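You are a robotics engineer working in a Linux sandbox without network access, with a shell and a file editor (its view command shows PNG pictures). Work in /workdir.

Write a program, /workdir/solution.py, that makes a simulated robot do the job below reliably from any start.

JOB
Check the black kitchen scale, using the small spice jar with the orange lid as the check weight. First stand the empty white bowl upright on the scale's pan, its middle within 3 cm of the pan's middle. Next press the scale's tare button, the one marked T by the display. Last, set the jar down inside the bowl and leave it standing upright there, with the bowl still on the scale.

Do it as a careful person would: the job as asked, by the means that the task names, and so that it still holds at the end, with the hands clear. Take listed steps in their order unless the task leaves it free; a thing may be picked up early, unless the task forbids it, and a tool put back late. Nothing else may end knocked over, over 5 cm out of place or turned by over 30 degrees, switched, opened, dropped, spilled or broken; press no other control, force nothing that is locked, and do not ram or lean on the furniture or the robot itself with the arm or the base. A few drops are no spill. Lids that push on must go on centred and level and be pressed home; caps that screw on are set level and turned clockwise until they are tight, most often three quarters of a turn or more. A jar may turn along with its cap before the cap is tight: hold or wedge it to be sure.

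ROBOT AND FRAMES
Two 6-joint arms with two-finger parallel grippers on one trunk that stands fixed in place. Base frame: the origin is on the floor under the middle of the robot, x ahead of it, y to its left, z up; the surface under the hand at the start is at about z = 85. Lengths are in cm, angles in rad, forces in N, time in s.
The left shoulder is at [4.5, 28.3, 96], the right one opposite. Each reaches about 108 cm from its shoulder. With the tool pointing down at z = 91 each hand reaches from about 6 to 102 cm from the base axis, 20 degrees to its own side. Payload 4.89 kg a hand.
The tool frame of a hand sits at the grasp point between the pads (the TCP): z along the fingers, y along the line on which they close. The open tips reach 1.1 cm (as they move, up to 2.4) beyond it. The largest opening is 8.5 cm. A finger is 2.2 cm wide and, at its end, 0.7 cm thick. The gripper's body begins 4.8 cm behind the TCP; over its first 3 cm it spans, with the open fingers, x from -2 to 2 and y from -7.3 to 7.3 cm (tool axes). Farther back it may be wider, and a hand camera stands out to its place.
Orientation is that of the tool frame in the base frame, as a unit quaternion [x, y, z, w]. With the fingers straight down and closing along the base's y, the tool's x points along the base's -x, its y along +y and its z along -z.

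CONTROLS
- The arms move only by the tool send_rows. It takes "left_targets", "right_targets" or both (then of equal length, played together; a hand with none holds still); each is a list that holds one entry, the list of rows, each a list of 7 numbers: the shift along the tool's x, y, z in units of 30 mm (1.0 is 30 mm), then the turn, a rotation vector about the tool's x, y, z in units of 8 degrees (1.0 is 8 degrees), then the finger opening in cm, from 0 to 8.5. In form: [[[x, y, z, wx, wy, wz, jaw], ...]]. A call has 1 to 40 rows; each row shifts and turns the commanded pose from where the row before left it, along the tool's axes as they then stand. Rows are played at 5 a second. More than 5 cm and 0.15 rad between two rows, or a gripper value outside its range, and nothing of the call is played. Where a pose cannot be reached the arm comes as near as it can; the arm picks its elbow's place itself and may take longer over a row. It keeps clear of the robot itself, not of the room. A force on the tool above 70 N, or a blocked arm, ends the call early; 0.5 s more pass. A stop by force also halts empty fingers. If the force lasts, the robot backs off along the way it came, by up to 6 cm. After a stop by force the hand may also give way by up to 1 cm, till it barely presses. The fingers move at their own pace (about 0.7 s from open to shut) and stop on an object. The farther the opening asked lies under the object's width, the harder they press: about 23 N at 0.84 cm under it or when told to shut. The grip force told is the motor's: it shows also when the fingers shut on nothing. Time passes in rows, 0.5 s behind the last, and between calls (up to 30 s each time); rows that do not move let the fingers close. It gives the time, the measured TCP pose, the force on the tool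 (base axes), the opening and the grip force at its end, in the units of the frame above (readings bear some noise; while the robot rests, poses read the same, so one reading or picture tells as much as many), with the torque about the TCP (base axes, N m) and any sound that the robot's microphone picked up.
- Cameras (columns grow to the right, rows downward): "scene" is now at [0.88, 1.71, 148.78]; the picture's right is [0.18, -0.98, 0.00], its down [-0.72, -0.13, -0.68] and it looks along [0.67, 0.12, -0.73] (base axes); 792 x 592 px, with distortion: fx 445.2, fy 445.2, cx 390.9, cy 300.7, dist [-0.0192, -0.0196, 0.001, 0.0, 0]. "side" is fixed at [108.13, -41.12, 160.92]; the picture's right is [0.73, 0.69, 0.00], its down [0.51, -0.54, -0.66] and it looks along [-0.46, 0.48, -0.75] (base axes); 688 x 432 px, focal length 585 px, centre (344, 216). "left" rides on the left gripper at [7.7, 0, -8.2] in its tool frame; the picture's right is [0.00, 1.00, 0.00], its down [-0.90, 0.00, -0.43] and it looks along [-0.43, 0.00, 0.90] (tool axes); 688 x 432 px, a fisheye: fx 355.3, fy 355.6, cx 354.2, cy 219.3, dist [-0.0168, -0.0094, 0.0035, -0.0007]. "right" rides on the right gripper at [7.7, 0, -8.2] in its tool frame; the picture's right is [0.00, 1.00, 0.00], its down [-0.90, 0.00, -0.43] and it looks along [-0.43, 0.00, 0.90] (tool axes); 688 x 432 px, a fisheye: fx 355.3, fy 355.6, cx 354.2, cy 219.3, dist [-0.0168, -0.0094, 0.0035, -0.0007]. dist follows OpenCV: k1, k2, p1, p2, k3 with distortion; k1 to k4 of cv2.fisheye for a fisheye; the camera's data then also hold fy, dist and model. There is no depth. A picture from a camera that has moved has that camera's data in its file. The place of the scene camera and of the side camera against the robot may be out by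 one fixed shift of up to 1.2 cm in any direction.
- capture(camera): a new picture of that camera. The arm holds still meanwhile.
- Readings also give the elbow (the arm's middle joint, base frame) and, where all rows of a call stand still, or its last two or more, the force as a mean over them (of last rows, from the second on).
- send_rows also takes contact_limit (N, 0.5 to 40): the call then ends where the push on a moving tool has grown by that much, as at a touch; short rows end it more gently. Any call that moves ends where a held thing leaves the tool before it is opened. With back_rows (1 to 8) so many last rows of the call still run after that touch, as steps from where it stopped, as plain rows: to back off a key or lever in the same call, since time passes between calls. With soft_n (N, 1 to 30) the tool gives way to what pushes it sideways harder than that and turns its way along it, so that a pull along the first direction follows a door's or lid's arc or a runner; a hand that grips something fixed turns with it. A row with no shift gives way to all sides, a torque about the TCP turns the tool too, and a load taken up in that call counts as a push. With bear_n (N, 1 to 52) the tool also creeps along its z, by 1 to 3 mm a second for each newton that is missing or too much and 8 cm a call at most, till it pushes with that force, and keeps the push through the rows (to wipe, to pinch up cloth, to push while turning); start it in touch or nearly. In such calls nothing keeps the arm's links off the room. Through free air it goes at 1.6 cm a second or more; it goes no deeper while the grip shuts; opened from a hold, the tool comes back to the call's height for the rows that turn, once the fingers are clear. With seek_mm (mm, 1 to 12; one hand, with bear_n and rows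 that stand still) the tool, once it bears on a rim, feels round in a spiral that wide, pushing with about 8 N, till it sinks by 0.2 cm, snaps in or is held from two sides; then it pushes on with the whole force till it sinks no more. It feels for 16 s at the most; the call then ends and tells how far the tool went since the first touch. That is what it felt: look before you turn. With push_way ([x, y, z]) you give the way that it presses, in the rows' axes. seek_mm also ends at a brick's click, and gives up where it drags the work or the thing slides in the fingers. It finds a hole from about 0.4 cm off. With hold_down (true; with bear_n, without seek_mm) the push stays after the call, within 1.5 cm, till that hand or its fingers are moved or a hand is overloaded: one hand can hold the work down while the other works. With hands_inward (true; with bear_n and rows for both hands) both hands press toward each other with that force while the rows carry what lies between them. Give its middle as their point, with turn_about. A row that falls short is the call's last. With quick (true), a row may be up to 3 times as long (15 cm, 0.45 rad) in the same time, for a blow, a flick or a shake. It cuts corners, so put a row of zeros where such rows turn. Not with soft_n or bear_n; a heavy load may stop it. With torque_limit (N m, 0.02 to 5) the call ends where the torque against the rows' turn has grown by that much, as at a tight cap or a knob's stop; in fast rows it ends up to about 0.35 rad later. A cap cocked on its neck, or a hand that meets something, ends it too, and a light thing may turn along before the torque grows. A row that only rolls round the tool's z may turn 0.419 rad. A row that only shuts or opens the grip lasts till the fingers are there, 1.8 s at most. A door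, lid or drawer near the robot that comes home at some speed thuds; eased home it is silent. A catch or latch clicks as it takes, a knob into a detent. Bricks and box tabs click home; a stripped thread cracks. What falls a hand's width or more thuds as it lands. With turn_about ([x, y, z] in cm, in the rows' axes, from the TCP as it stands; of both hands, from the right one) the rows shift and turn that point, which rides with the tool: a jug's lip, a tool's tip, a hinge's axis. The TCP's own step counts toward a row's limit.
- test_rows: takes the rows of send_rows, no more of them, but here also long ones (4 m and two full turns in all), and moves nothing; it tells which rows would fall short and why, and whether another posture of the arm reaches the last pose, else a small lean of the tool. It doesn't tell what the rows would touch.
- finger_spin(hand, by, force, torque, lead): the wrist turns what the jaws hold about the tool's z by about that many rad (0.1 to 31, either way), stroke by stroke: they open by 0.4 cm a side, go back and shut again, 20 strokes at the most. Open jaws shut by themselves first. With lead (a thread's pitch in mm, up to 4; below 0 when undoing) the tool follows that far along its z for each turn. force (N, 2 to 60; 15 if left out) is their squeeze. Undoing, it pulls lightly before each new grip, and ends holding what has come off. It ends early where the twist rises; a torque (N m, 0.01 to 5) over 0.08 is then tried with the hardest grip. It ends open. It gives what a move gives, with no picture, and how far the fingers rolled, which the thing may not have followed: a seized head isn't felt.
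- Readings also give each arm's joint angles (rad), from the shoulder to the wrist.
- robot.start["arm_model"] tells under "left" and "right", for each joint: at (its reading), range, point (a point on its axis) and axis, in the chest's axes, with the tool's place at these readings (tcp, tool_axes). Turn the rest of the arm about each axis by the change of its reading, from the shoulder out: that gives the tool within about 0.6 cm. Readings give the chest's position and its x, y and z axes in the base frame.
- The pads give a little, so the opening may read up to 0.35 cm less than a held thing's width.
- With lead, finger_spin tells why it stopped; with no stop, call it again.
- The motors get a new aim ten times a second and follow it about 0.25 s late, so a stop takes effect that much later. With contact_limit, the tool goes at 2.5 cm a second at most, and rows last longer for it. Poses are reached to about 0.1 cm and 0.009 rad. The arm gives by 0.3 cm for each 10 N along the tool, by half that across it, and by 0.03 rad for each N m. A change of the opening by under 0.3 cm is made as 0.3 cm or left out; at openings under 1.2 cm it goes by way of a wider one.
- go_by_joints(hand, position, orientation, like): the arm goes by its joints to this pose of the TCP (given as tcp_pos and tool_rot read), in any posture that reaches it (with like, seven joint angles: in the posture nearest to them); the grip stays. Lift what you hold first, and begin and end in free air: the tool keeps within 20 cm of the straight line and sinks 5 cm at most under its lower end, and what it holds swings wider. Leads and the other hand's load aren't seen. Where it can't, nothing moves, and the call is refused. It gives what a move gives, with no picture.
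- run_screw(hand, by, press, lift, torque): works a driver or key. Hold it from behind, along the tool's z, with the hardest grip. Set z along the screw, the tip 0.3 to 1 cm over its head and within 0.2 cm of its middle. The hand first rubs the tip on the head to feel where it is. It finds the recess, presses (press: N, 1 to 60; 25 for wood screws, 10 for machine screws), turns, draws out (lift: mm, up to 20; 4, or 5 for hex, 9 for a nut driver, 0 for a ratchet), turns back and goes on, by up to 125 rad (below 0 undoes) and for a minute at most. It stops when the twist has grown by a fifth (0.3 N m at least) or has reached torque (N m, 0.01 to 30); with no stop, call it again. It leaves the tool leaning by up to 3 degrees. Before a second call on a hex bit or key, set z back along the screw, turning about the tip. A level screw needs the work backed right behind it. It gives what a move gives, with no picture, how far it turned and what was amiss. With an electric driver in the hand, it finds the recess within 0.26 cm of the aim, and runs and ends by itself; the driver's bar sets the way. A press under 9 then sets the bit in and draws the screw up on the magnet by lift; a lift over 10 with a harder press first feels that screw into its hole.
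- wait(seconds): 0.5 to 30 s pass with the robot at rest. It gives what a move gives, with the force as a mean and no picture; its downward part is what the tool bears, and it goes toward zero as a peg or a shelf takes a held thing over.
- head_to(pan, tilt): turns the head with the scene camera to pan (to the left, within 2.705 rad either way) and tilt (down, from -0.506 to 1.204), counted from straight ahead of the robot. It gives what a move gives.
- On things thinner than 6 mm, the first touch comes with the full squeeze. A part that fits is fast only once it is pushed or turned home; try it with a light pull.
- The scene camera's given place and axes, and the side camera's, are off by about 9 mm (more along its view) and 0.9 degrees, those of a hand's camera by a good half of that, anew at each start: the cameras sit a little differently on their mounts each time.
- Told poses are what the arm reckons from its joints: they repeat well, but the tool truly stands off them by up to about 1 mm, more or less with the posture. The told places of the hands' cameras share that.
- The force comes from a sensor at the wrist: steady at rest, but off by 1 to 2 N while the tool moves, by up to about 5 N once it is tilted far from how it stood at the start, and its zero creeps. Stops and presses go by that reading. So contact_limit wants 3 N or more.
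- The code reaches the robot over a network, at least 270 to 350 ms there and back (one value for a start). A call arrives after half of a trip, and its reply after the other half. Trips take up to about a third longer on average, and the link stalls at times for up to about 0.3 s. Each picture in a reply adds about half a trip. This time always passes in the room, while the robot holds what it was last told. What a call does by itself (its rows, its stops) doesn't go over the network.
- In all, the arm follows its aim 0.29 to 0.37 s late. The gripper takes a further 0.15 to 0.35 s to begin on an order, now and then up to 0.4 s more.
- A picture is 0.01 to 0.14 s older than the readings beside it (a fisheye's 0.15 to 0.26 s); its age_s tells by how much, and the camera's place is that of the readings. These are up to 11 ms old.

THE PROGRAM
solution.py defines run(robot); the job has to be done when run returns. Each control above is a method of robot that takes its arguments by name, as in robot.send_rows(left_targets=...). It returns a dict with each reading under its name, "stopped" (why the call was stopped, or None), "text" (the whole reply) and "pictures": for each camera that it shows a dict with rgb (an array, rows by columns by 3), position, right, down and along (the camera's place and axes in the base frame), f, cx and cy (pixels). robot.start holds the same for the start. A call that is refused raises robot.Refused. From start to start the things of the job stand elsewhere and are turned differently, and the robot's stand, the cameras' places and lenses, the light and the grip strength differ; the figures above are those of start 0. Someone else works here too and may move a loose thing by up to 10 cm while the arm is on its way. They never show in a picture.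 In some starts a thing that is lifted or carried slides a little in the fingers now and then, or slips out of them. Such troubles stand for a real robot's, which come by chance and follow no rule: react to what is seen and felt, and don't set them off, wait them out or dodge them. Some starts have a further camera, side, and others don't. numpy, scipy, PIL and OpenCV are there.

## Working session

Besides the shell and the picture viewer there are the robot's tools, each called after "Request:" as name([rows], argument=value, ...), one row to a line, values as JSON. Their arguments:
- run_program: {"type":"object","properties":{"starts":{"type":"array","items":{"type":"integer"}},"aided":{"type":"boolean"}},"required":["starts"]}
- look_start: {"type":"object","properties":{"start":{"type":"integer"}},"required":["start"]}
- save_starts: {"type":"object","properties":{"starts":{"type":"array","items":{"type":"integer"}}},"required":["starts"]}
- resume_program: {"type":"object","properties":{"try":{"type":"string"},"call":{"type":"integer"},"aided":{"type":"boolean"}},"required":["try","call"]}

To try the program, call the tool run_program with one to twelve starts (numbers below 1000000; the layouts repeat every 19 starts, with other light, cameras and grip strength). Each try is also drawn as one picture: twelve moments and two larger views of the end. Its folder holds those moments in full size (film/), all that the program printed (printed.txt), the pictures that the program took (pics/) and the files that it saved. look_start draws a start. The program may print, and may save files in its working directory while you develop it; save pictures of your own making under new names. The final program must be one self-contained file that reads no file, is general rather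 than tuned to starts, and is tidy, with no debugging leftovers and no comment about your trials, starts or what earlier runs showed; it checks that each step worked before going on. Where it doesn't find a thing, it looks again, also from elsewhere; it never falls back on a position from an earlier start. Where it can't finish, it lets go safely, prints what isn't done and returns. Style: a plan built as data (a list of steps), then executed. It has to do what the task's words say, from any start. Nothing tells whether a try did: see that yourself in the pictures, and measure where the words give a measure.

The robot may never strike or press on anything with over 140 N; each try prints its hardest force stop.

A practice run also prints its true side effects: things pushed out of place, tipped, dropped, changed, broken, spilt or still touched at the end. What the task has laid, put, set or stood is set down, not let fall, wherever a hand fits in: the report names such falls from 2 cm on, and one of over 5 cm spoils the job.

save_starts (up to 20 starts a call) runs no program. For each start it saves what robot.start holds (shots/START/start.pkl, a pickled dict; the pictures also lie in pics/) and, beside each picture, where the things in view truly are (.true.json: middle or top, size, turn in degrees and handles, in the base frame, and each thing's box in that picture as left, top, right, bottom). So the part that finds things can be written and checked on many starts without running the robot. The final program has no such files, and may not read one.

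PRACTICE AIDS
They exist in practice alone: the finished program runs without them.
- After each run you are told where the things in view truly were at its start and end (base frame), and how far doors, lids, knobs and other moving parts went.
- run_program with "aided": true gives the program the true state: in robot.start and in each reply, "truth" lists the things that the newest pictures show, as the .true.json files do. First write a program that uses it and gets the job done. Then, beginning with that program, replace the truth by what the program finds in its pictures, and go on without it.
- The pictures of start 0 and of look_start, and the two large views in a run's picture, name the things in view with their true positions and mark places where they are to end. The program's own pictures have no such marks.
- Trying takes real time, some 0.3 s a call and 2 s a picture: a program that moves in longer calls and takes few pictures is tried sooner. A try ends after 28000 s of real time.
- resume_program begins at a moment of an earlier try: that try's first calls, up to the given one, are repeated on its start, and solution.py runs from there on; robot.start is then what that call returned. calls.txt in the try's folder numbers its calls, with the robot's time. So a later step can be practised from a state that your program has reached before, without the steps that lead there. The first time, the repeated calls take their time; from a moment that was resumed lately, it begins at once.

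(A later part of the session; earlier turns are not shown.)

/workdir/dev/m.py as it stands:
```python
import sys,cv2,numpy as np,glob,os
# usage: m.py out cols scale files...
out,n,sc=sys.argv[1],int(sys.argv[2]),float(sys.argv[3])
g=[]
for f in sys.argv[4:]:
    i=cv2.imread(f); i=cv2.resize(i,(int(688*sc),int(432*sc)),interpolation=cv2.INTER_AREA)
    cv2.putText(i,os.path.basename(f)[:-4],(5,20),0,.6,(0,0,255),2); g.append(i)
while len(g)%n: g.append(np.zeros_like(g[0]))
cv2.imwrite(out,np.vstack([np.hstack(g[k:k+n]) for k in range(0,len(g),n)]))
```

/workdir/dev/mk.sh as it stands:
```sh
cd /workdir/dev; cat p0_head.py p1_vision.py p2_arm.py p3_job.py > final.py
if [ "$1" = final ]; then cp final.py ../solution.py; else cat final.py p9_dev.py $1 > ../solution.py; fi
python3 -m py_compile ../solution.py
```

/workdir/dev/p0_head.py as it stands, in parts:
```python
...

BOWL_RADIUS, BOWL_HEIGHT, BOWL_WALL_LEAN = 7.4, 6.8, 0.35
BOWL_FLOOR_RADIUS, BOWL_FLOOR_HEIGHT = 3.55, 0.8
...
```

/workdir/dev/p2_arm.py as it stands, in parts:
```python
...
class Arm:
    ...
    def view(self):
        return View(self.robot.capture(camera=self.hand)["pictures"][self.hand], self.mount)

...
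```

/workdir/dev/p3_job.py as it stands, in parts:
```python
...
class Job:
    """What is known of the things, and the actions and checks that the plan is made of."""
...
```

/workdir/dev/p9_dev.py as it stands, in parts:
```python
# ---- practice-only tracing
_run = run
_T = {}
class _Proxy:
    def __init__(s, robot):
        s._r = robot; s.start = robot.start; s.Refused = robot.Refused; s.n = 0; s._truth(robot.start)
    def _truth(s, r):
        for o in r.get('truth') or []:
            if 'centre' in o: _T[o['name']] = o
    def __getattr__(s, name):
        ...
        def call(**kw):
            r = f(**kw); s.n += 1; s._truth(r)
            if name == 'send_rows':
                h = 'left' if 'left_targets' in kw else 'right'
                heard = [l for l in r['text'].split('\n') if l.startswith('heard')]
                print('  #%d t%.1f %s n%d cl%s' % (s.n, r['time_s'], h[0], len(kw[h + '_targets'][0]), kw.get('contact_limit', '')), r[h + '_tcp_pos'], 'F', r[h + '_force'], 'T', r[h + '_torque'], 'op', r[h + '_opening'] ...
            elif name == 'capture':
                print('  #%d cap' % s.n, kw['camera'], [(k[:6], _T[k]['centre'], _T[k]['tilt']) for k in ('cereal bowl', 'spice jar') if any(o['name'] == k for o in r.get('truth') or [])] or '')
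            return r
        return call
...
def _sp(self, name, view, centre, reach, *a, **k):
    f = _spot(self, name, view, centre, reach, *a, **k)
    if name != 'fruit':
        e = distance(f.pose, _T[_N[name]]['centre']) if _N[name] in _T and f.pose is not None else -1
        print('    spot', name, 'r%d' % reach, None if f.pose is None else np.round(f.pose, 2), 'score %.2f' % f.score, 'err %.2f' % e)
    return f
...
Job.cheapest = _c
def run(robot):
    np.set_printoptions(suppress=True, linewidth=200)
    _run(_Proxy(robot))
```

Request:
run_program(starts=[3,0,14], aided=true)

```text
start 3: the program ran to its end; ended at 125 s after 61 calls; force stops 0; side effects: none; picture: runs/004_start3/film.png
truly, at the start (base frame, cm): cereal bowl middle [69.9, -10.0, 88.4], turned -143.0 degrees; kitchen scale pan top [80.5, 12.6, 86.8], turned -45.0 degrees; kitchen scale tare button middle [77.0, 1.3, 86.9], slid to -0.0 (shut 0.0, open 0.2); spice jar middle [57.5, 24.8, 90.0], turned 148.0 degrees; cereal bowl top [69.9, -10.0, 85.8], turned -143.0 degrees; lid middle [57.5, 24.8, 94.4], turned 148.0 degrees; apple middle [72.1, 32.5, 88.3], turned -135.0 degrees; kitchen scale middle [79.2, 11.3, 85.9], turned -45.0 degrees
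truly, at the end (base frame, cm): cereal bowl middle [80.8, 13.0, 90.2], turned -145.0 degrees; kitchen scale pan top [80.5, 12.6, 86.8], turned -45.0 degrees; kitchen scale tare button middle [77.0, 1.3, 86.9], slid to -0.0 (shut 0.0, open 0.2); spice jar middle [80.7, 13.1, 92.6], turned 133.0 degrees; cereal bowl top [80.8, 13.0, 87.6], turned -145.0 degrees; lid middle [80.7, 13.1, 97.0], turned 133.0 degrees; kitchen scale middle [79.2, 11.3, 85.9], turned -45.0 degrees; apple middle [72.1, 32.5, 88.3], turned -135.0 degrees
truly, parts that move: kitchen scale tare button slides from 0 (shut) to 2 (open) mm: -0 at the start, -0 to 1.2 on the way, -0 at the end
 [0.9, 6.5]
  #41 t87.9 l n4 cl [57.67, 24.97, 101.21] F [-0.3, 0.3, 0.5] T [-0.04, -0.03, 0.0] op 8.01 0.1 j 1.77 0.07  
  #42 cap left [('cereal', [80.8, 13.0, 90.2], 0), ('spice ', [57.5, 24.8, 90.0], 0)]
    spot jar r13 [57.66 24.94] score 1.00 err 0.22
  #43 t90.9 l n8 cl4.0 [57.67, 24.96, 97.66] F [-0.5, 0.3, 0.6] T [-0.06, -0.06, 0.02] op 8.01 0.0 j 1.831 0.07  
  #44 cap left [('cereal', [80.8, 13.0, 90.2], 0), ('spice ', [57.5, 24.8, 90.0], 0)]
    spot jar r13 [57.8  24.96] score 1.00 err 0.34
  #45 t94.5 l n11 cl4.0 [57.74, 25.02, 92.17] F [-0.6, 0.0, 0.5] T [0.0, -0.09, 0.0] op 8.01 0.0 j 1.902 0.068  
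  #46 cap left [('cereal', [80.8, 13.0, 90.2], 0), ('spice ', [57.5, 24.8, 90.0], 0)]
    spot jar r13 [58.04 24.94] score 0.85 err 0.56
  #47 t97.7 l n3 cl [57.75, 25.02, 92.19] F [-0.3, 0.2, 0.7] T [-0.01, -0.04, 0.01] op 4.29 26.0 j 1.901 0.068  
  #48 t100.4 l n9 cl [57.8, 24.93, 102.82] F [-0.1, 0.8, -1.0] T [-0.11, -0.01, 0.0] op 4.29 26.6 j 1.737 0.07  
  #49 cap left [('cereal', [80.8, 13.0, 90.2], 0), ('spice ', [57.6, 24.9, 100.6], 1)]
  #50 t105.3 l n18 cl [80.94, 13.0, 102.72] F [-1.4, 0.6, -0.8] T [-0.08, -0.21, -0.01] op 4.29 26.8 j 0.766 -0.058  
  #51 cap left [('cereal', [80.8, 13.0, 90.2], 0), ('spice ', [80.6, 13.1, 100.5], 0)]
  #52 t109.5 l n14 cl4.0 [80.91, 13.02, 95.99] F [-0.5, -0.6, -0.4] T [0.1, -0.06, 0.02] op 4.29 26.6 j 0.915 -0.066  
  #53 cap left [('cereal', [80.8, 13.0, 90.2], 0), ('spice ', [80.7, 13.1, 93.8], 0)]
  #54 t113.0 l n15 cl4.0 [80.88, 13.08, 94.79] F [-0.4, 0.4, 1.1] T [0.0, -0.05, 0.0] op 4.29 26.8 j 0.937 -0.058  stopped in row 11 (left hand): the force on the tool changed by as much as was asked; the commanded pose now lies on the row's line, as far along as t
  #55 cap left [('cereal', [80.8, 13.0, 90.2], 0), ('spice ', [80.6, 13.2, 92.6], 0)]
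  #56 t115.5 l n3 cl [80.88, 13.08, 94.79] F [-0.5, -0.1, 0.7] T [0.04, -0.08, -0.01] op 7.04 0.1 j 0.937 -0.058  
  #57 t118.2 l n9 cl [80.85, 13.05, 104.74] F [-0.6, 0.2, -0.5] T [-0.02, -0.08, 0.0] op 7.04 0.0 j 0.709 -0.058  
  #58 t120.6 l n5 cl [79.49, 13.31, 112.12] F [-0.3, 0.5, -0.3] T [-0.07, -0.02, -0.01] op 8.51 0.1 j 0.538 -0.002  
  #59 cap left [('cereal', [80.8, 13.0, 90.2], 0), ('spice ', [80.7, 13.1, 92.6], 0)]
  #60 t124.5 l n13 cl [77.02, 8.95, 111.21] F [-0.7, 0.1, 0.0] T [0.01, -0.08, -0.01] op 8.51 0.1 j 0.787 1.121  
  #61 cap left [('cereal', [80.8, 13.0, 90.2], 0), ('spice ', [80.7, 13.1, 92.6], 0)]
Done: stand the jar in the bowl

start 0: the program ran to its end; ended at 137 s after 61 calls; force stops 0; side effects: none; picture: runs/004_start0/film.png
truly, at the start (base frame, cm): cereal bowl middle [93.1, -0.2, 88.4], turned -50.0 degrees; kitchen scale pan top [79.3, 11.4, 86.8], turned -45.0 degrees; kitchen scale tare button middle [75.8, 0.2, 86.9], slid to -0.0 (shut 0.0, open 0.2); spice jar middle [49.5, 0.9, 90.0], turned -110.0 degrees; cereal bowl top [93.1, -0.2, 85.8], turned -50.0 degrees; apple middle [70.9, 31.3, 88.3], turned -135.0 degrees; lid middle [49.5, 0.9, 94.4], turned -110.0 degrees; kitchen scale middle [78.0, 10.1, 85.9], turned -45.0 degrees; side plate middle [91.9, -49.5, 92.0], turned -135.0 degrees
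truly, at the end (base frame, cm): cereal bowl middle [79.5, 11.8, 90.2], turned -51.0 degrees; kitchen scale pan top [79.3, 11.4, 86.8], turned -45.0 degrees; kitchen scale tare button middle [75.8, 0.2, 86.9], slid to -0.0 (shut 0.0, open 0.2); spice jar middle [79.4, 11.5, 92.6], turned -110.0 degrees; cereal bowl top [79.5, 11.8, 87.6], turned -51.0 degrees; lid middle [79.4, 11.5, 97.0], turned -110.0 degrees; kitchen scale middle [78.0, 10.1, 85.9], turned -45.0 degrees; apple middle [70.9, 31.3, 88.3], turned -135.0 degrees
truly, parts that move: kitchen scale tare button slides from 0 (shut) to 2 (open) mm: -0 at the start, -0 to 1.1 on the way, -0 at the end; top drawer slides from 0 (shut) to 475 (open) mm: 0 at the start, 0 to 0 on the way, 0 at the end
 ,  0.  ])] costs [1.2, 4.8]
  #41 t96.4 r n5 cl [49.64, 0.82, 101.2] F [0.5, 0.2, 0.2] T [-0.03, 0.06, 0.05] op 8.03 0.0 j 1.827 0.031  
  #42 cap right [('cereal', [79.5, 11.8, 90.2], 0), ('spice ', [49.5, 0.9, 90.0], 0)]
    spot jar r13 [49.69  0.87] score 1.00 err 0.19
  #43 t99.6 r n8 cl4.0 [49.7, 0.82, 97.71] F [1.1, -0.2, 0.2] T [0.02, 0.15, 0.07] op 8.03 0.0 j 1.876 0.031  
  #44 cap right [('cereal', [79.5, 11.8, 90.2], 0), ('spice ', [49.5, 0.9, 90.0], 0)]
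    spot jar r13 [49.87  0.98] score 0.98 err 0.38
  #45 t103.6 r n12 cl4.0 [49.75, 1.04, 92.25] F [0.8, 0.1, 0.4] T [-0.04, 0.1, 0.07] op 8.03 0.2 j 1.941 0.033  
  #46 cap right [('cereal', [79.5, 11.8, 90.2], 0), ('spice ', [49.5, 0.9, 90.0], 0)]
    spot jar r13 [49.92  1.  ] score 0.65 err 0.43
  #47 t106.5 r n3 cl [49.76, 1.04, 92.25] F [0.8, 0.1, 0.5] T [-0.04, 0.11, 0.07] op 4.24 23.6 j 1.941 0.033  
  #48 t109.4 r n9 cl [49.82, 1.0, 102.8] F [0.3, 0.1, -1.7] T [-0.01, -0.02, 0.01] op 4.24 22.2 j 1.794 0.033  
  #49 cap right [('cereal', [79.5, 11.8, 90.2], 0), ('spice ', [49.6, 0.8, 100.5], 0)]
  #50 t115.4 r n22 cl [79.65, 11.52, 102.79] F [0.8, -0.8, -1.0] T [0.1, 0.07, 0.08] op 4.24 22.2 j 0.606 -0.038  
  #51 cap right [('cereal', [79.5, 11.8, 90.2], 0), ('spice ', [79.4, 11.3, 100.5], 1)]
  #52 t120.0 r n14 cl4.0 [79.64, 11.65, 96.06] F [1.1, -0.4, -1.1] T [0.05, 0.11, 0.09] op 4.24 23.4 j 0.745 -0.037  
  #53 cap right [('cereal', [79.5, 11.8, 90.2], 0), ('spice ', [79.3, 11.5, 93.8], 0)]
  #54 t123.7 r n16 cl4.0 [79.65, 11.66, 94.83] F [1.6, -0.2, 0.7] T [0.01, 0.16, 0.07] op 4.24 22.2 j 0.766 -0.047  stopped in row 12 (right hand): the force on the tool changed by as much as was asked; the commanded pose now lies on the row's line, as far along as 
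  #55 cap right [('cereal', [79.5, 11.8, 90.2], 0), ('spice ', [79.4, 11.5, 92.6], 0)]
  #56 t126.6 r n3 cl [79.64, 11.67, 94.83] F [0.8, -0.1, -0.2] T [0.0, 0.08, 0.05] op 7.09 0.1 j 0.761 -0.047  
  #57 t129.4 r n9 cl [79.58, 11.67, 104.79] F [1.0, -0.1, -1.1] T [0.02, 0.06, 0.02] op 7.09 0.2 j 0.524 -0.045  
  #58 t131.9 r n5 cl [74.43, 9.12, 111.15] F [0.7, 0.0, -0.4] T [0.0, 0.08, 0.04] op 8.52 0.0 j 0.651 0.003  
  #59 cap right [('cereal', [79.5, 11.8, 90.2], 0), ('spice ', [79.4, 11.5, 92.6], 0)]
  #60 t136.3 r n13 cl [78.61, 2.14, 109.24] F [1.1, 0.4, 0.0] T [-0.07, 0.12, 0.11] op 8.52 0.1 j 0.803 -1.182  
  #61 cap right [('cereal', [79.5, 11.8, 90.2], 0), ('spice ', [79.4, 11.5, 92.6], 0)]
Done: stand the jar in the bowl

start 14: the program ran to its end; ended at 153 s after 70 calls; force stops 0; side effects: none; picture: runs/004_start14/film.png
truly, at the start (base frame, cm): cereal bowl middle [72.4, 58.0, 88.4], turned 88.0 degrees; kitchen scale pan top [53.0, 57.8, 86.8], turned 0.0 degrees; kitchen scale tare button middle [58.5, 47.4, 86.9], slid to -0.0 (shut 0.0, open 0.2); spice jar middle [42.2, 40.4, 90.0], turned 147.0 degrees; cereal bowl top [72.4, 58.0, 85.8], turned 88.0 degrees; lid middle [42.2, 40.4, 94.4], turned 147.0 degrees; apple middle [33.0, 66.0, 88.3], turned -90.0 degrees; kitchen scale middle [53.0, 56.0, 85.9], turned 0.0 degrees
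truly, at the end (base frame, cm): cereal bowl middle [52.8, 58.2, 90.2], turned 88.0 degrees; kitchen scale pan top [53.0, 57.8, 86.8], turned 0.0 degrees; kitchen scale tare button middle [58.5, 47.4, 86.9], slid to -0.0 (shut 0.0, open 0.2); spice jar middle [52.8, 57.9, 92.6], turned 162.0 degrees; cereal bowl top [52.8, 58.2, 87.6], turned 88.0 degrees; lid middle [52.8, 57.9, 97.0], turned 162.0 degrees; kitchen scale middle [53.0, 56.0, 85.9], turned 0.0 degrees; apple middle [33.0, 66.0, 88.3], turned -90.0 degrees
truly, parts that move: kitchen scale tare button slides from 0 (shut) to 2 (open) mm: -0 at the start, -0 to 1.3 on the way, -0 at the end; top drawer slides from 0 (shut) to 475 (open) mm: 0 at the start, 0 to 0 on the way, 0 at the end
 [0.5, 999.0]
  #50 t113.7 l n4 cl [42.23, 40.21, 101.21] F [0.2, -0.2, 0.5] T [0.03, 0.03, 0.01] op 8.02 0.0 j 2.183 -0.063  
  #51 cap left [('cereal', [52.8, 58.2, 90.2], 0), ('spice ', [42.2, 40.4, 90.0], 0)]
    spot jar r13 [42.31 40.2 ] score 1.00 err 0.22
  #52 t116.9 l n8 cl4.0 [42.27, 40.16, 97.72] F [0.0, 0.0, 0.7] T [0.0, -0.01, 0.02] op 8.02 0.0 j 2.255 -0.072  
  #53 cap left [('cereal', [52.8, 58.2, 90.2], 0), ('spice ', [42.2, 40.4, 90.0], 0)]
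    spot jar r13 [42.42 40.25] score 1.00 err 0.27
  #54 t121.0 l n12 cl4.0 [42.34, 40.22, 92.18] F [-0.5, -0.2, 0.1] T [0.04, -0.07, 0.01] op 8.02 0.1 j 2.356 -0.063  
  #55 cap left [('cereal', [52.8, 58.2, 90.2], 0), ('spice ', [42.2, 40.4, 90.0], 0)]
    spot jar r13 [42.04 40.17] score 0.88 err 0.28
  #56 t124.9 l n3 cl [42.34, 40.22, 92.2] F [-0.7, -0.1, 0.4] T [0.04, -0.1, 0.03] op 4.22 28.7 j 2.356 -0.063  
  #57 t127.7 l n9 cl [42.44, 40.2, 102.8] F [-0.1, 0.0, -1.5] T [0.0, 0.0, 0.0] op 4.22 29.0 j 2.143 -0.061  
  #58 cap left [('cereal', [52.8, 58.2, 90.2], 0), ('spice ', [42.3, 40.3, 100.6], 0)]
  #59 t132.1 l n14 cl [53.04, 57.91, 102.84] F [0.3, -0.3, -1.1] T [0.04, 0.02, 0.0] op 4.22 28.5 j 1.862 -0.08  
  #60 cap left [('cereal', [52.8, 58.2, 90.2], 0), ('spice ', [52.9, 58.0, 100.6], 0)]
  #61 t136.5 l n14 cl4.0 [52.92, 57.8, 95.97] F [-0.3, 0.1, -0.5] T [-0.01, -0.04, 0.02] op 4.22 28.4 j 1.988 -0.077  
  #62 cap left [('cereal', [52.8, 58.2, 90.2], 0), ('spice ', [52.8, 57.8, 93.7], 0)]
  #63 t140.2 l n15 cl4.0 [52.89, 57.91, 94.81] F [0.3, 0.0, 0.4] T [0.03, 0.02, 0.02] op 4.22 28.4 j 2.005 -0.079  stopped in row 11 (left hand): the force on the tool changed by as much as was asked; the commanded pose now lies on the row's line, as far along as t
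  #64 cap left [('cereal', [52.8, 58.2, 90.2], 0), ('spice ', [52.8, 57.9, 92.6], 0)]
  #65 t143.0 l n3 cl [52.89, 57.9, 94.82] F [-0.2, -0.4, 0.0] T [0.08, -0.02, 0.01] op 7.04 0.0 j 2.005 -0.079  
  #66 t145.9 l n9 cl [52.87, 57.89, 104.83] F [-0.2, -0.4, -0.2] T [0.06, -0.03, 0.01] op 7.04 0.0 j 1.824 -0.079  
  #67 t148.3 l n5 cl [51.66, 57.22, 112.07] F [-0.1, 0.2, -0.3] T [-0.02, -0.01, 0.0] op 8.53 0.0 j 1.693 0.003  
  #68 cap left [('cereal', [52.8, 58.2, 90.2], 0), ('spice ', [52.8, 57.9, 92.6], 0)]
  #69 t152.3 l n11 cl [52.76, 56.5, 112.04] F [-0.6, 0.4, -0.1] T [-0.07, -0.06, 0.01] op 8.53 0.1 j 1.676 1.023  
  #70 cap left [('cereal', [52.8, 58.2, 90.2], 0), ('spice ', [52.8, 57.9, 92.6], 0)]
Done: stand the jar in the bowl
```

```bash
cd /workdir/runs; grep -v 'cap ' 004_start3/printed.txt | sed -n 13,75p | cut -c1-175; echo ......; grep  'spot scale\|fit_m\|display\|: ' 004_start14/printed.txt | cut -c1-150; grep 'fit_m\|display' 004_start0/printed.txt; ls 004_start3/pics/*.png | xargs -n1 basename | tr '\n' ' '
```

```text
Done: find the scale, the bowl and the jar
    plan carry the bowl left [np.float64(3.93), np.float64(3.93), np.int64(-1), np.float64(4.3)] costs [0.1, 0.2]
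  #3 t8.4 r n13 cl [41.65, -47.39, 117.04] F [0.8, 0.2, -0.1] T [-0.01, 0.11, 0.01] op 8.51 0.0 j 1.796 -0.002  
  #4 t12.0 l n13 cl [76.88, 10.81, 106.92] F [-0.5, 0.7, -0.1] T [-0.09, -0.07, -0.01] op 8.51 0.0 j 0.815 1.025  
    spot scale r14 [79.63 11.33 -0.78] score 0.91 err 0.43
  #6 t17.3 l n19 cl [79.11, 12.68, 104.08] F [-0.8, 0.1, 0.7] T [0.01, -0.12, 0.01] op 8.51 0.0 j 0.817 -1.009  
    spot scale r14 [79.   11.2  -0.77] score 0.83 err 0.23
  #8 t21.0 l n11 cl [75.68, 11.88, 109.75] F [-0.1, 0.3, 0.3] T [-0.03, 0.0, 0.0] op 8.51 0.1 j 0.819 0.003  
    spot scale r14 [79.31 11.19 -0.78] score 0.84 err 0.16
    fit_mount [array([ 0.46 , -0.098, -0.498,  0.   , -0.006,  0.004]), array([79.229, 11.347, -0.786]), np.float64(0.025)]
  #10 t24.6 l n10 cl [67.63, -8.55, 109.15] F [0.0, 0.3, 0.5] T [-0.04, 0.03, 0.0] op 8.51 0.1 j 0.597 0.0  
    spot bowl r14 [ 69.89 -10.18] score 0.70 err 0.18
    plan carry the bowl left [np.float64(3.93), np.float64(3.93), np.int64(-1), np.float64(4.3)] costs [0.1, 0.2]
  #12 t28.9 l n9 cl [62.96, -17.05, 98.7] F [-0.8, -0.1, 0.3] T [0.01, -0.1, -0.03] op 4.51 0.0 j 0.766 -0.054  
    spot bowl r13 [70.11 -9.99] score 0.68 err 0.21
  #14 t31.9 l n8 cl4.0 [64.11, -16.01, 95.36] F [-0.1, -0.6, 0.9] T [0.05, 0.02, 0.03] op 4.51 0.0 j 0.838 -0.075  
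    spot bowl r13 [70.18 -9.97] score 0.65 err 0.28
  #16 t35.3 l n10 cl4.0 [65.34, -14.8, 91.07] F [-0.7, -0.5, 0.3] T [0.06, -0.08, 0.01] op 4.51 0.1 j 0.908 -0.087  
    spot bowl r13 [70.31 -9.78] score 0.58 err 0.47
  #18 t38.8 l n3 cl [65.35, -14.8, 91.04] F [-0.4, -0.9, 0.2] T [-0.04, 0.12, 0.02] op 1.03 26.7 j 0.904 -0.087  
  #19 t41.9 l n7 cl [65.2, -14.93, 95.41] F [-0.6, -0.2, -3.5] T [-0.13, 0.09, 0.0] op 1.03 26.8 j 0.845 -0.08  
  #21 t48.1 l n24 cl [75.65, 7.61, 95.38] F [-0.4, -0.4, -3.4] T [-0.1, 0.11, -0.01] op 1.03 27.3 j 1.196 -0.422  
  #23 t52.1 l n14 cl4.0 [75.55, 7.72, 92.63] F [-0.3, -0.4, -2.0] T [-0.12, 0.09, -0.01] op 1.03 26.8 j 1.239 -0.431  stopped in row 14 (left hand): the force on the tool chan
  #25 t54.6 l n3 cl [75.54, 7.71, 92.63] F [-0.1, -0.1, 0.4] T [0.0, 0.0, 0.0] op 3.48 0.0 j 1.237 -0.431  
  #26 t56.9 l n7 cl [74.11, 6.3, 98.29] F [-0.6, -0.3, -0.5] T [0.05, -0.09, -0.04] op 3.48 0.1 j 1.182 -0.405  
  #27 t60.1 l n11 cl [79.17, 12.84, 109.03] F [-0.6, 0.1, 0.7] T [-0.03, -0.08, -0.01] op 8.47 0.1 j 0.66 0.002  
    spot bowl r14 [80.9  13.08] score 0.90 err 0.13
Done: stand the bowl on the pan
    plan press the tare button left [array([77.03,  1.38, 89.4 ,  1.25,  0.  ,  0.  ])] costs [1.4, 1.0]
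  #29 t64.3 l n13 cl [74.75, 3.98, 104.14] F [-0.2, 0.5, 0.3] T [-0.07, -0.01, -0.01] op 8.47 0.0 j 0.831 1.426  
    display_text_width 4.95
    plan press the tare button left [array([77.03,  1.45, 89.4 ,  1.25,  0.  ,  0.  ])] costs [1.4, 1.0]
  #31 t67.2 l n3 cl [74.75, 3.98, 104.14] F [-0.2, 0.5, 0.2] T [-0.07, -0.01, -0.01] op 0.0 21.0 j 0.831 1.424  
  #32 t68.9 l n4 cl [77.05, 1.46, 97.38] F [-0.5, -0.1, 0.9] T [-0.01, -0.07, -0.01] op 0.0 21.3 j 0.81 1.6  
  #34 t73.1 l n14 cl5.0 [77.03, 1.48, 90.39] F [-0.3, 0.4, 0.4] T [-0.05, -0.04, 0.0] op 0.0 20.8 j 0.927 1.606  
  #35 t76.6 l n17 cl12.0 [77.07, 1.46, 89.37] F [-0.7, 0.4, 3.1] T [0.01, -0.05, 0.01] op 0.0 16.6 j 0.941 1.606 ['heard: click'] stopped in row 13 (left hand): the force on t
  #36 t78.9 l n7 cl [77.05, 1.39, 98.29] F [-0.3, 0.1, -0.3] T [0.01, -0.03, -0.01] op 0.0 20.8 j 0.782 1.6  
  #37 t80.8 l n5 cl [74.75, 4.14, 104.06] F [-0.4, -0.2, 0.2] T [0.05, -0.05, 0.0] op 8.47 0.1 j 0.84 1.412  
    display_text_width 2.9000000000000004
Done: press the tare button
    plan move the jar left [array([57.77, 24.74, 92.2 ,  0.  ,  0.  ,  0.  ]), array([80.9 , 13.08, 94.8 , -0.26,  0.  ,  0.  ])] costs [0.9, 6.5]
  #39 t85.0 l n12 cl [57.9, 24.48, 107.07] F [-0.3, -0.1, 0.4] T [0.02, -0.04, -0.01] op 8.47 0.0 j 1.637 0.009  
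    spot jar r14 [57.63 24.95] score 1.00 err 0.20
    plan move the jar left [array([57.63, 24.95, 92.2 ,  0.  ,  0.  ,  0.  ]), array([80.9 , 13.08, 94.8 , -0.26,  0.  ,  0.  ])] costs [0.9, 6.5]
  #41 t87.9 l n4 cl [57.67, 24.97, 101.21] F [-0.3, 0.3, 0.5] T [-0.04, -0.03, 0.0] op 8.01 0.1 j 1.77 0.07  
    spot jar r13 [57.66 24.94] score 1.00 err 0.22
  #43 t90.9 l n8 cl4.0 [57.67, 24.96, 97.66] F [-0.5, 0.3, 0.6] T [-0.06, -0.06, 0.02] op 8.01 0.0 j 1.831 0.07  
    spot jar r13 [57.8  24.96] score 1.00 err 0.34
  #45 t94.5 l n11 cl4.0 [57.74, 25.02, 92.17] F [-0.6, 0.0, 0.5] T [0.0, -0.09, 0.0] op 8.01 0.0 j 1.902 0.068  
    spot jar r13 [58.04 24.94] score 0.85 err 0.56
  #47 t97.7 l n3 cl [57.75, 25.02, 92.19] F [-0.3, 0.2, 0.7] T [-0.01, -0.04, 0.01] op 4.29 26.0 j 1.901 0.068  
  #48 t100.4 l n9 cl [57.8, 24.93, 102.82] F [-0.1, 0.8, -1.0] T [-0.11, -0.01, 0.0] op 4.29 26.6 j 1.737 0.07  
  #50 t105.3 l n18 cl [80.94, 13.0, 102.72] F [-1.4, 0.6, -0.8] T [-0.08, -0.21, -0.01] op 4.29 26.8 j 0.766 -0.058  
  #52 t109.5 l n14 cl4.0 [80.91, 13.02, 95.99] F [-0.5, -0.6, -0.4] T [0.1, -0.06, 0.02] op 4.29 26.6 j 0.915 -0.066  
  #54 t113.0 l n15 cl4.0 [80.88, 13.08, 94.79] F [-0.4, 0.4, 1.1] T [0.0, -0.05, 0.0] op 4.29 26.8 j 0.937 -0.058  stopped in row 11 (left hand): the force on the tool changed
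  #56 t115.5 l n3 cl [80.88, 13.08, 94.79] F [-0.5, -0.1, 0.7] T [0.04, -0.08, -0.01] op 7.04 0.1 j 0.937 -0.058  
  #57 t118.2 l n9 cl [80.85, 13.05, 104.74] F [-0.6, 0.2, -0.5] T [-0.02, -0.08, 0.0] op 7.04 0.0 j 0.709 -0.058  
  #58 t120.6 l n5 cl [79.49, 13.31, 112.12] F [-0.3, 0.5, -0.3] T [-0.07, -0.02, -0.01] op 8.51 0.1 j 0.538 -0.002  
  #60 t124.5 l n13 cl [77.02, 8.95, 111.21] F [-0.7, 0.1, 0.0] T [0.01, -0.08, -0.01] op 8.51 0.1 j 0.787 1.121  
Done: stand the jar in the bowl
......
    spot scale r80 [106.97  -3.81  -1.75] score 0.31 err 80.56
    spot scale r80 [53.03 55.85  0.01] score 0.46 err 0.16
    spot scale r80 [53.77 55.6   3.15] score 0.53 err 0.87
    spot scale r80 [53.13 57.73  0.  ] score 0.71 err 1.74
Done: find the scale, the bowl and the jar
    spot scale r14 [53.18 55.85  0.01] score 0.84 err 0.23
    spot scale r14 [53.31 55.31  0.01] score 0.79 err 0.76
    spot scale r14 [53.39 55.68  0.01] score 0.89 err 0.50
    fit_mount [array([ 0.112, -0.356,  0.352, -0.001, -0.002,  0.008]), array([53.084, 55.698,  0.   ]), np.float64(0.025)]
stand the bowl on the pan: the bowl is not where it was
  #32 t74.4 l n14 cl4.0 [54.82, 50.9, 92.76] F [0.1, -0.1, -2.0] T [-0.21, -0.08, 0.01] op 1.19 28.8 j 2.014 -0.026  stopped in row 14 (left hand): th
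Done: stand the bowl on the pan
    display_text_width 4.9
  #44 t100.3 l n17 cl12.0 [58.59, 47.14, 89.35] F [-0.8, -0.1, 2.5] T [-0.01, -0.01, 0.02] op 0.0 18.6 j 1.984 1.696 ['heard: click'] stopped in row 1
    display_text_width 2.9000000000000004
Done: press the tare button
  #63 t140.2 l n15 cl4.0 [52.89, 57.91, 94.81] F [0.3, 0.0, 0.4] T [0.03, 0.02, 0.02] op 4.22 28.4 j 2.005 -0.079  stopped in row 11 (left hand): the 
Done: stand the jar in the bowl
    fit_mount [array([ 0.16 ,  0.058,  0.301,  0.   , -0.008,  0.008]), array([78.046, 10.08 , -0.783]), np.float64(0.022)]
    display_text_width 4.95
    display_text_width 2.9000000000000004
000_left.png 000_right.png 000_scene.png 000_side.png 001_left.png 002_right.png 006_left.png 009_left.png 011_left.png 014_left.png 016_left.png 019_left.png 021_left.png 025_left.png 028_left.png 030_left.png 036_left.png 038_left.png 042_left.png 049_left.png 052_left.png 054_left.png 057_left.png 059_left.png 063_left.png 066_left.png 068_left.png 071_left.png 076_left.png 078_left.png 
```

```bash
cd /workdir/runs; grep -B8 -A3 'not where' 004_start14/printed.txt | cut -c1-150; cd 004_start3/pics; python3 ../../../dev/m.py ../../../dev/a.png 3 .75 014_left.png 016_left.png 021_left.png 028_left.png 036_left.png 038_left.png 042_left.png 059_left.png 066_left.png 068_left.png 071_left.png 076_left.png
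```

```text
    spot bowl r14 [72.6 57.7] score 0.91 err 0.36
    plan carry the bowl left [np.float64(4.97), np.float64(4.97), np.int64(-1), np.float64(4.3)] costs [0.0, 999.0]
  #12 t31.8 l n8 cl [75.18, 48.3, 98.65] F [-0.1, -0.1, 0.6] T [-0.01, 0.01, 0.04] op 4.52 0.0 j 1.292 0.103  
  #13 cap left [('cereal', [72.4, 58.0, 88.4], 0), ('spice ', [42.2, 40.4, 90.0], 0)]
    spot bowl r13 [72.5  57.78] score 0.65 err 0.24
  #14 t35.1 l n8 cl4.0 [74.65, 49.61, 95.32] F [-0.1, -0.2, 0.6] T [0.0, -0.01, 0.03] op 4.52 0.0 j 1.358 0.084  
  #15 cap left [('cereal', [67.6, 50.7, 88.4], 0), ('spice ', [42.2, 40.4, 90.0], 0)]
    spot bowl r13 [67.93 50.53] score 0.37 err 0.37
stand the bowl on the pan: the bowl is not where it was
  #16 t38.1 l n7 cl [75.1, 47.92, 103.53] F [-0.2, -0.2, 0.1] T [0.02, -0.01, 0.01] op 4.52 0.0 j 1.203 0.11  
    plan carry the bowl left [np.float64(4.97), np.float64(4.97), np.int64(-1), np.float64(4.3)] costs [0.0, 999.0]
  #17 t41.7 l n7 cl [71.09, 57.33, 109.07] F [0.3, -0.3, -0.8] T [0.05, 0.04, 0.0] op 8.53 0.0 j 1.225 -0.003  
```

View /workdir/dev/a.png

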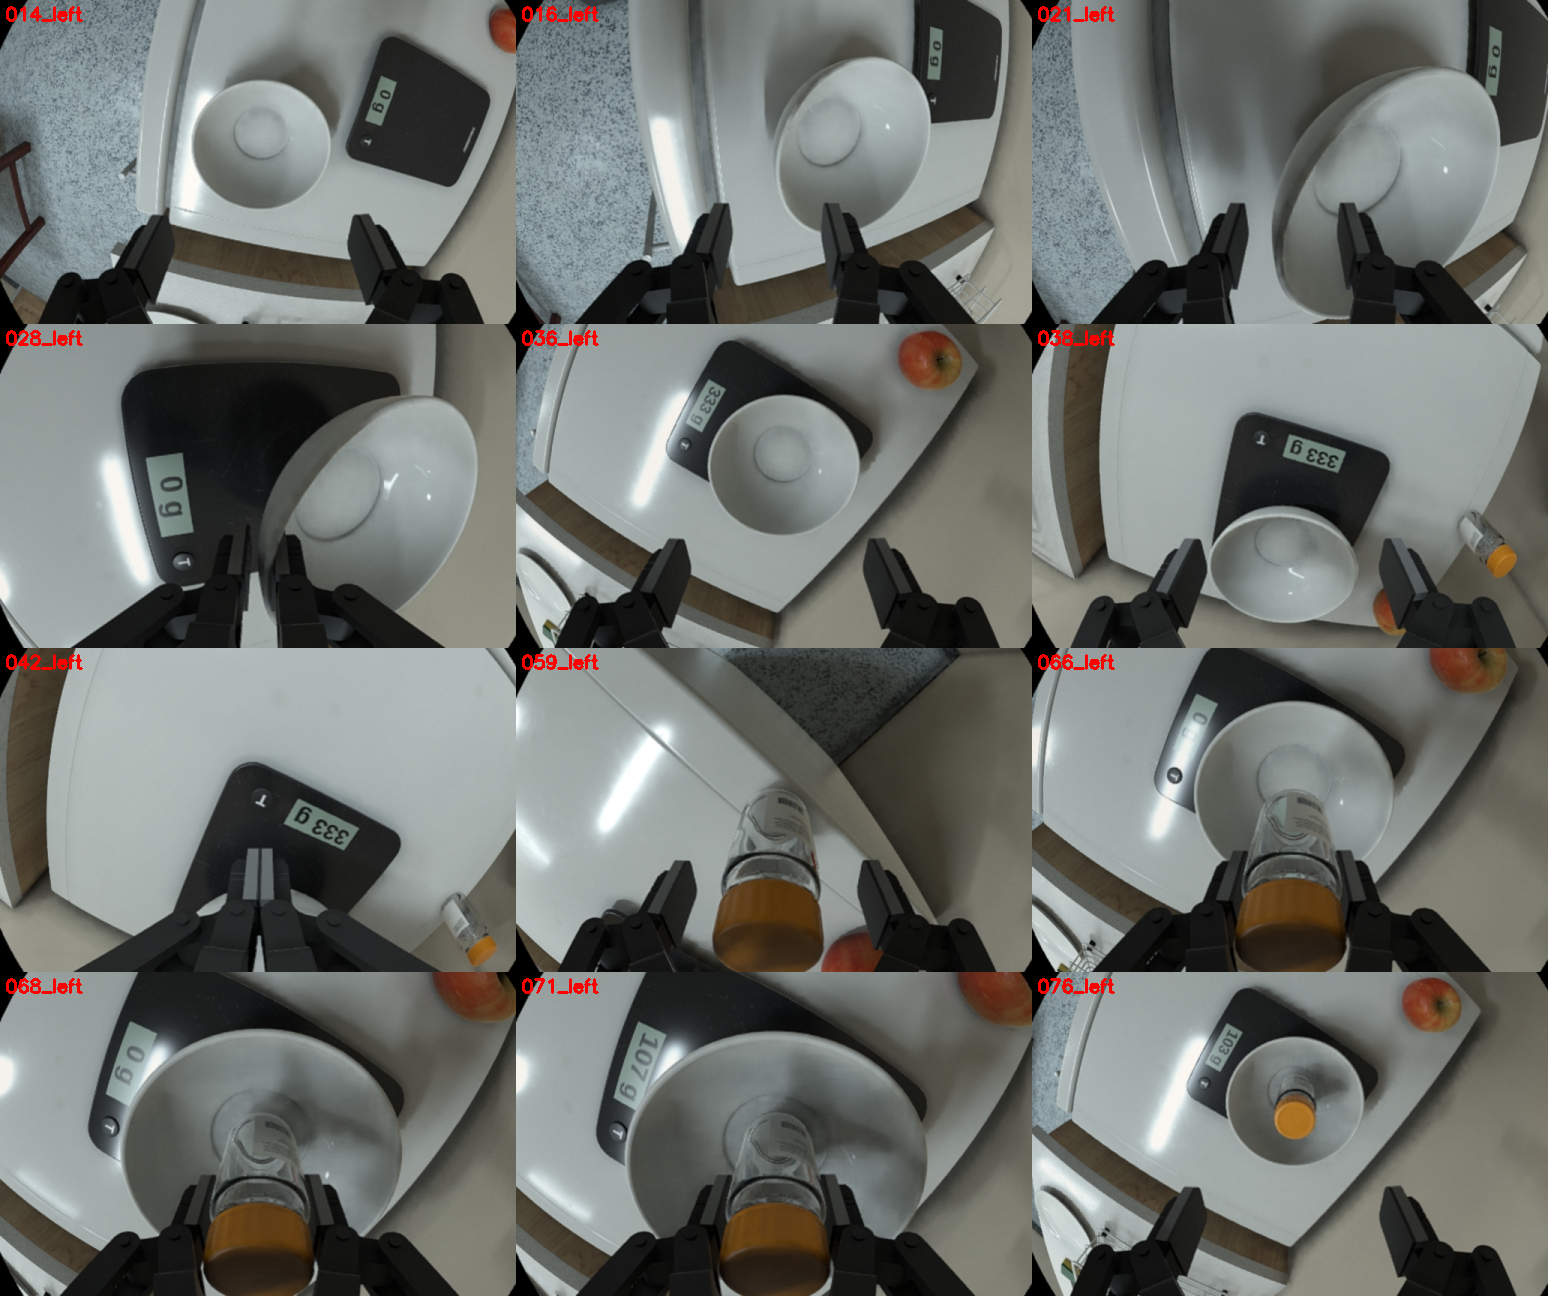

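```bash
cd /workdir/dev; python3 - <<'E'
s=open('p9_dev.py').read()
s=s.replace("_run = run\n","""_run = run
import builtins, pickle
_LOG = []; _REC = []; _CAPS = []
def print(*a):
    line = ' '.join(str(x) for x in a); _LOG.append(line)
    if not line.startswith('  ') and not line.startswith('Done'): builtins.print(line[:200])
""")
s=s.replace("            elif name == 'capture':\n","            elif name == 'capture':\n                _CAPS.append(r['pictures'][kw['camera']]); _REC.append(dict(kind='cap', n=s.n, cam=kw['camera'], truth=dict(_T), job={k: getattr(_J[0], k, None) for k in ('scale', 'bowl', 'jar')} if _J else None, mount={a.hand: a.mount for a in _J[0].arms} if _J else None, pose={a.hand: tuple(a.pose) for a in _J[0].arms} if _J else None, jaw={a.hand: a.opening for a in _J[0].arms} if _J else None))\n")
s=s.replace("    if name != 'fruit':\n","    _REC.append(dict(kind='spot', name=name, cap=next((i for i, c in enumerate(_CAPS) if c is view.picture), None), centre=centre, reach=reach, scale=self.scale))\n    if name != 'fruit':\n")
s=s.replace("def run(robot):\n    np.set_printoptions(suppress=True, linewidth=200)\n    _run(_Proxy(robot))\n","""_J = []
_ji = Job.__init__
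def _j(self, robot):
    _ji(self, robot); _J.append(self)
Job.__init__ = _j
def run(robot):
    np.set_printoptions(suppress=True, linewidth=200, legacy='1.25')
    del _LOG[:], _REC[:], _CAPS[:], _J[:]; _T.clear()
    try:
        _run(_Proxy(robot))
    finally:
        open('trace.txt', 'w').write('\\n'.join(_LOG) + '\\n'); pickle.dump(_REC, open('rec.pkl', 'wb'))
""")
open('p9_dev.py','w').write(s)
E
sed -i 's/BOWL_WALL_LEAN = 7.4, 6.8, 0.35/BOWL_WALL_LEAN = 7.4, 6.8, 0.46/' p0_head.py; sh mk.sh
```

```text
(no output)
```

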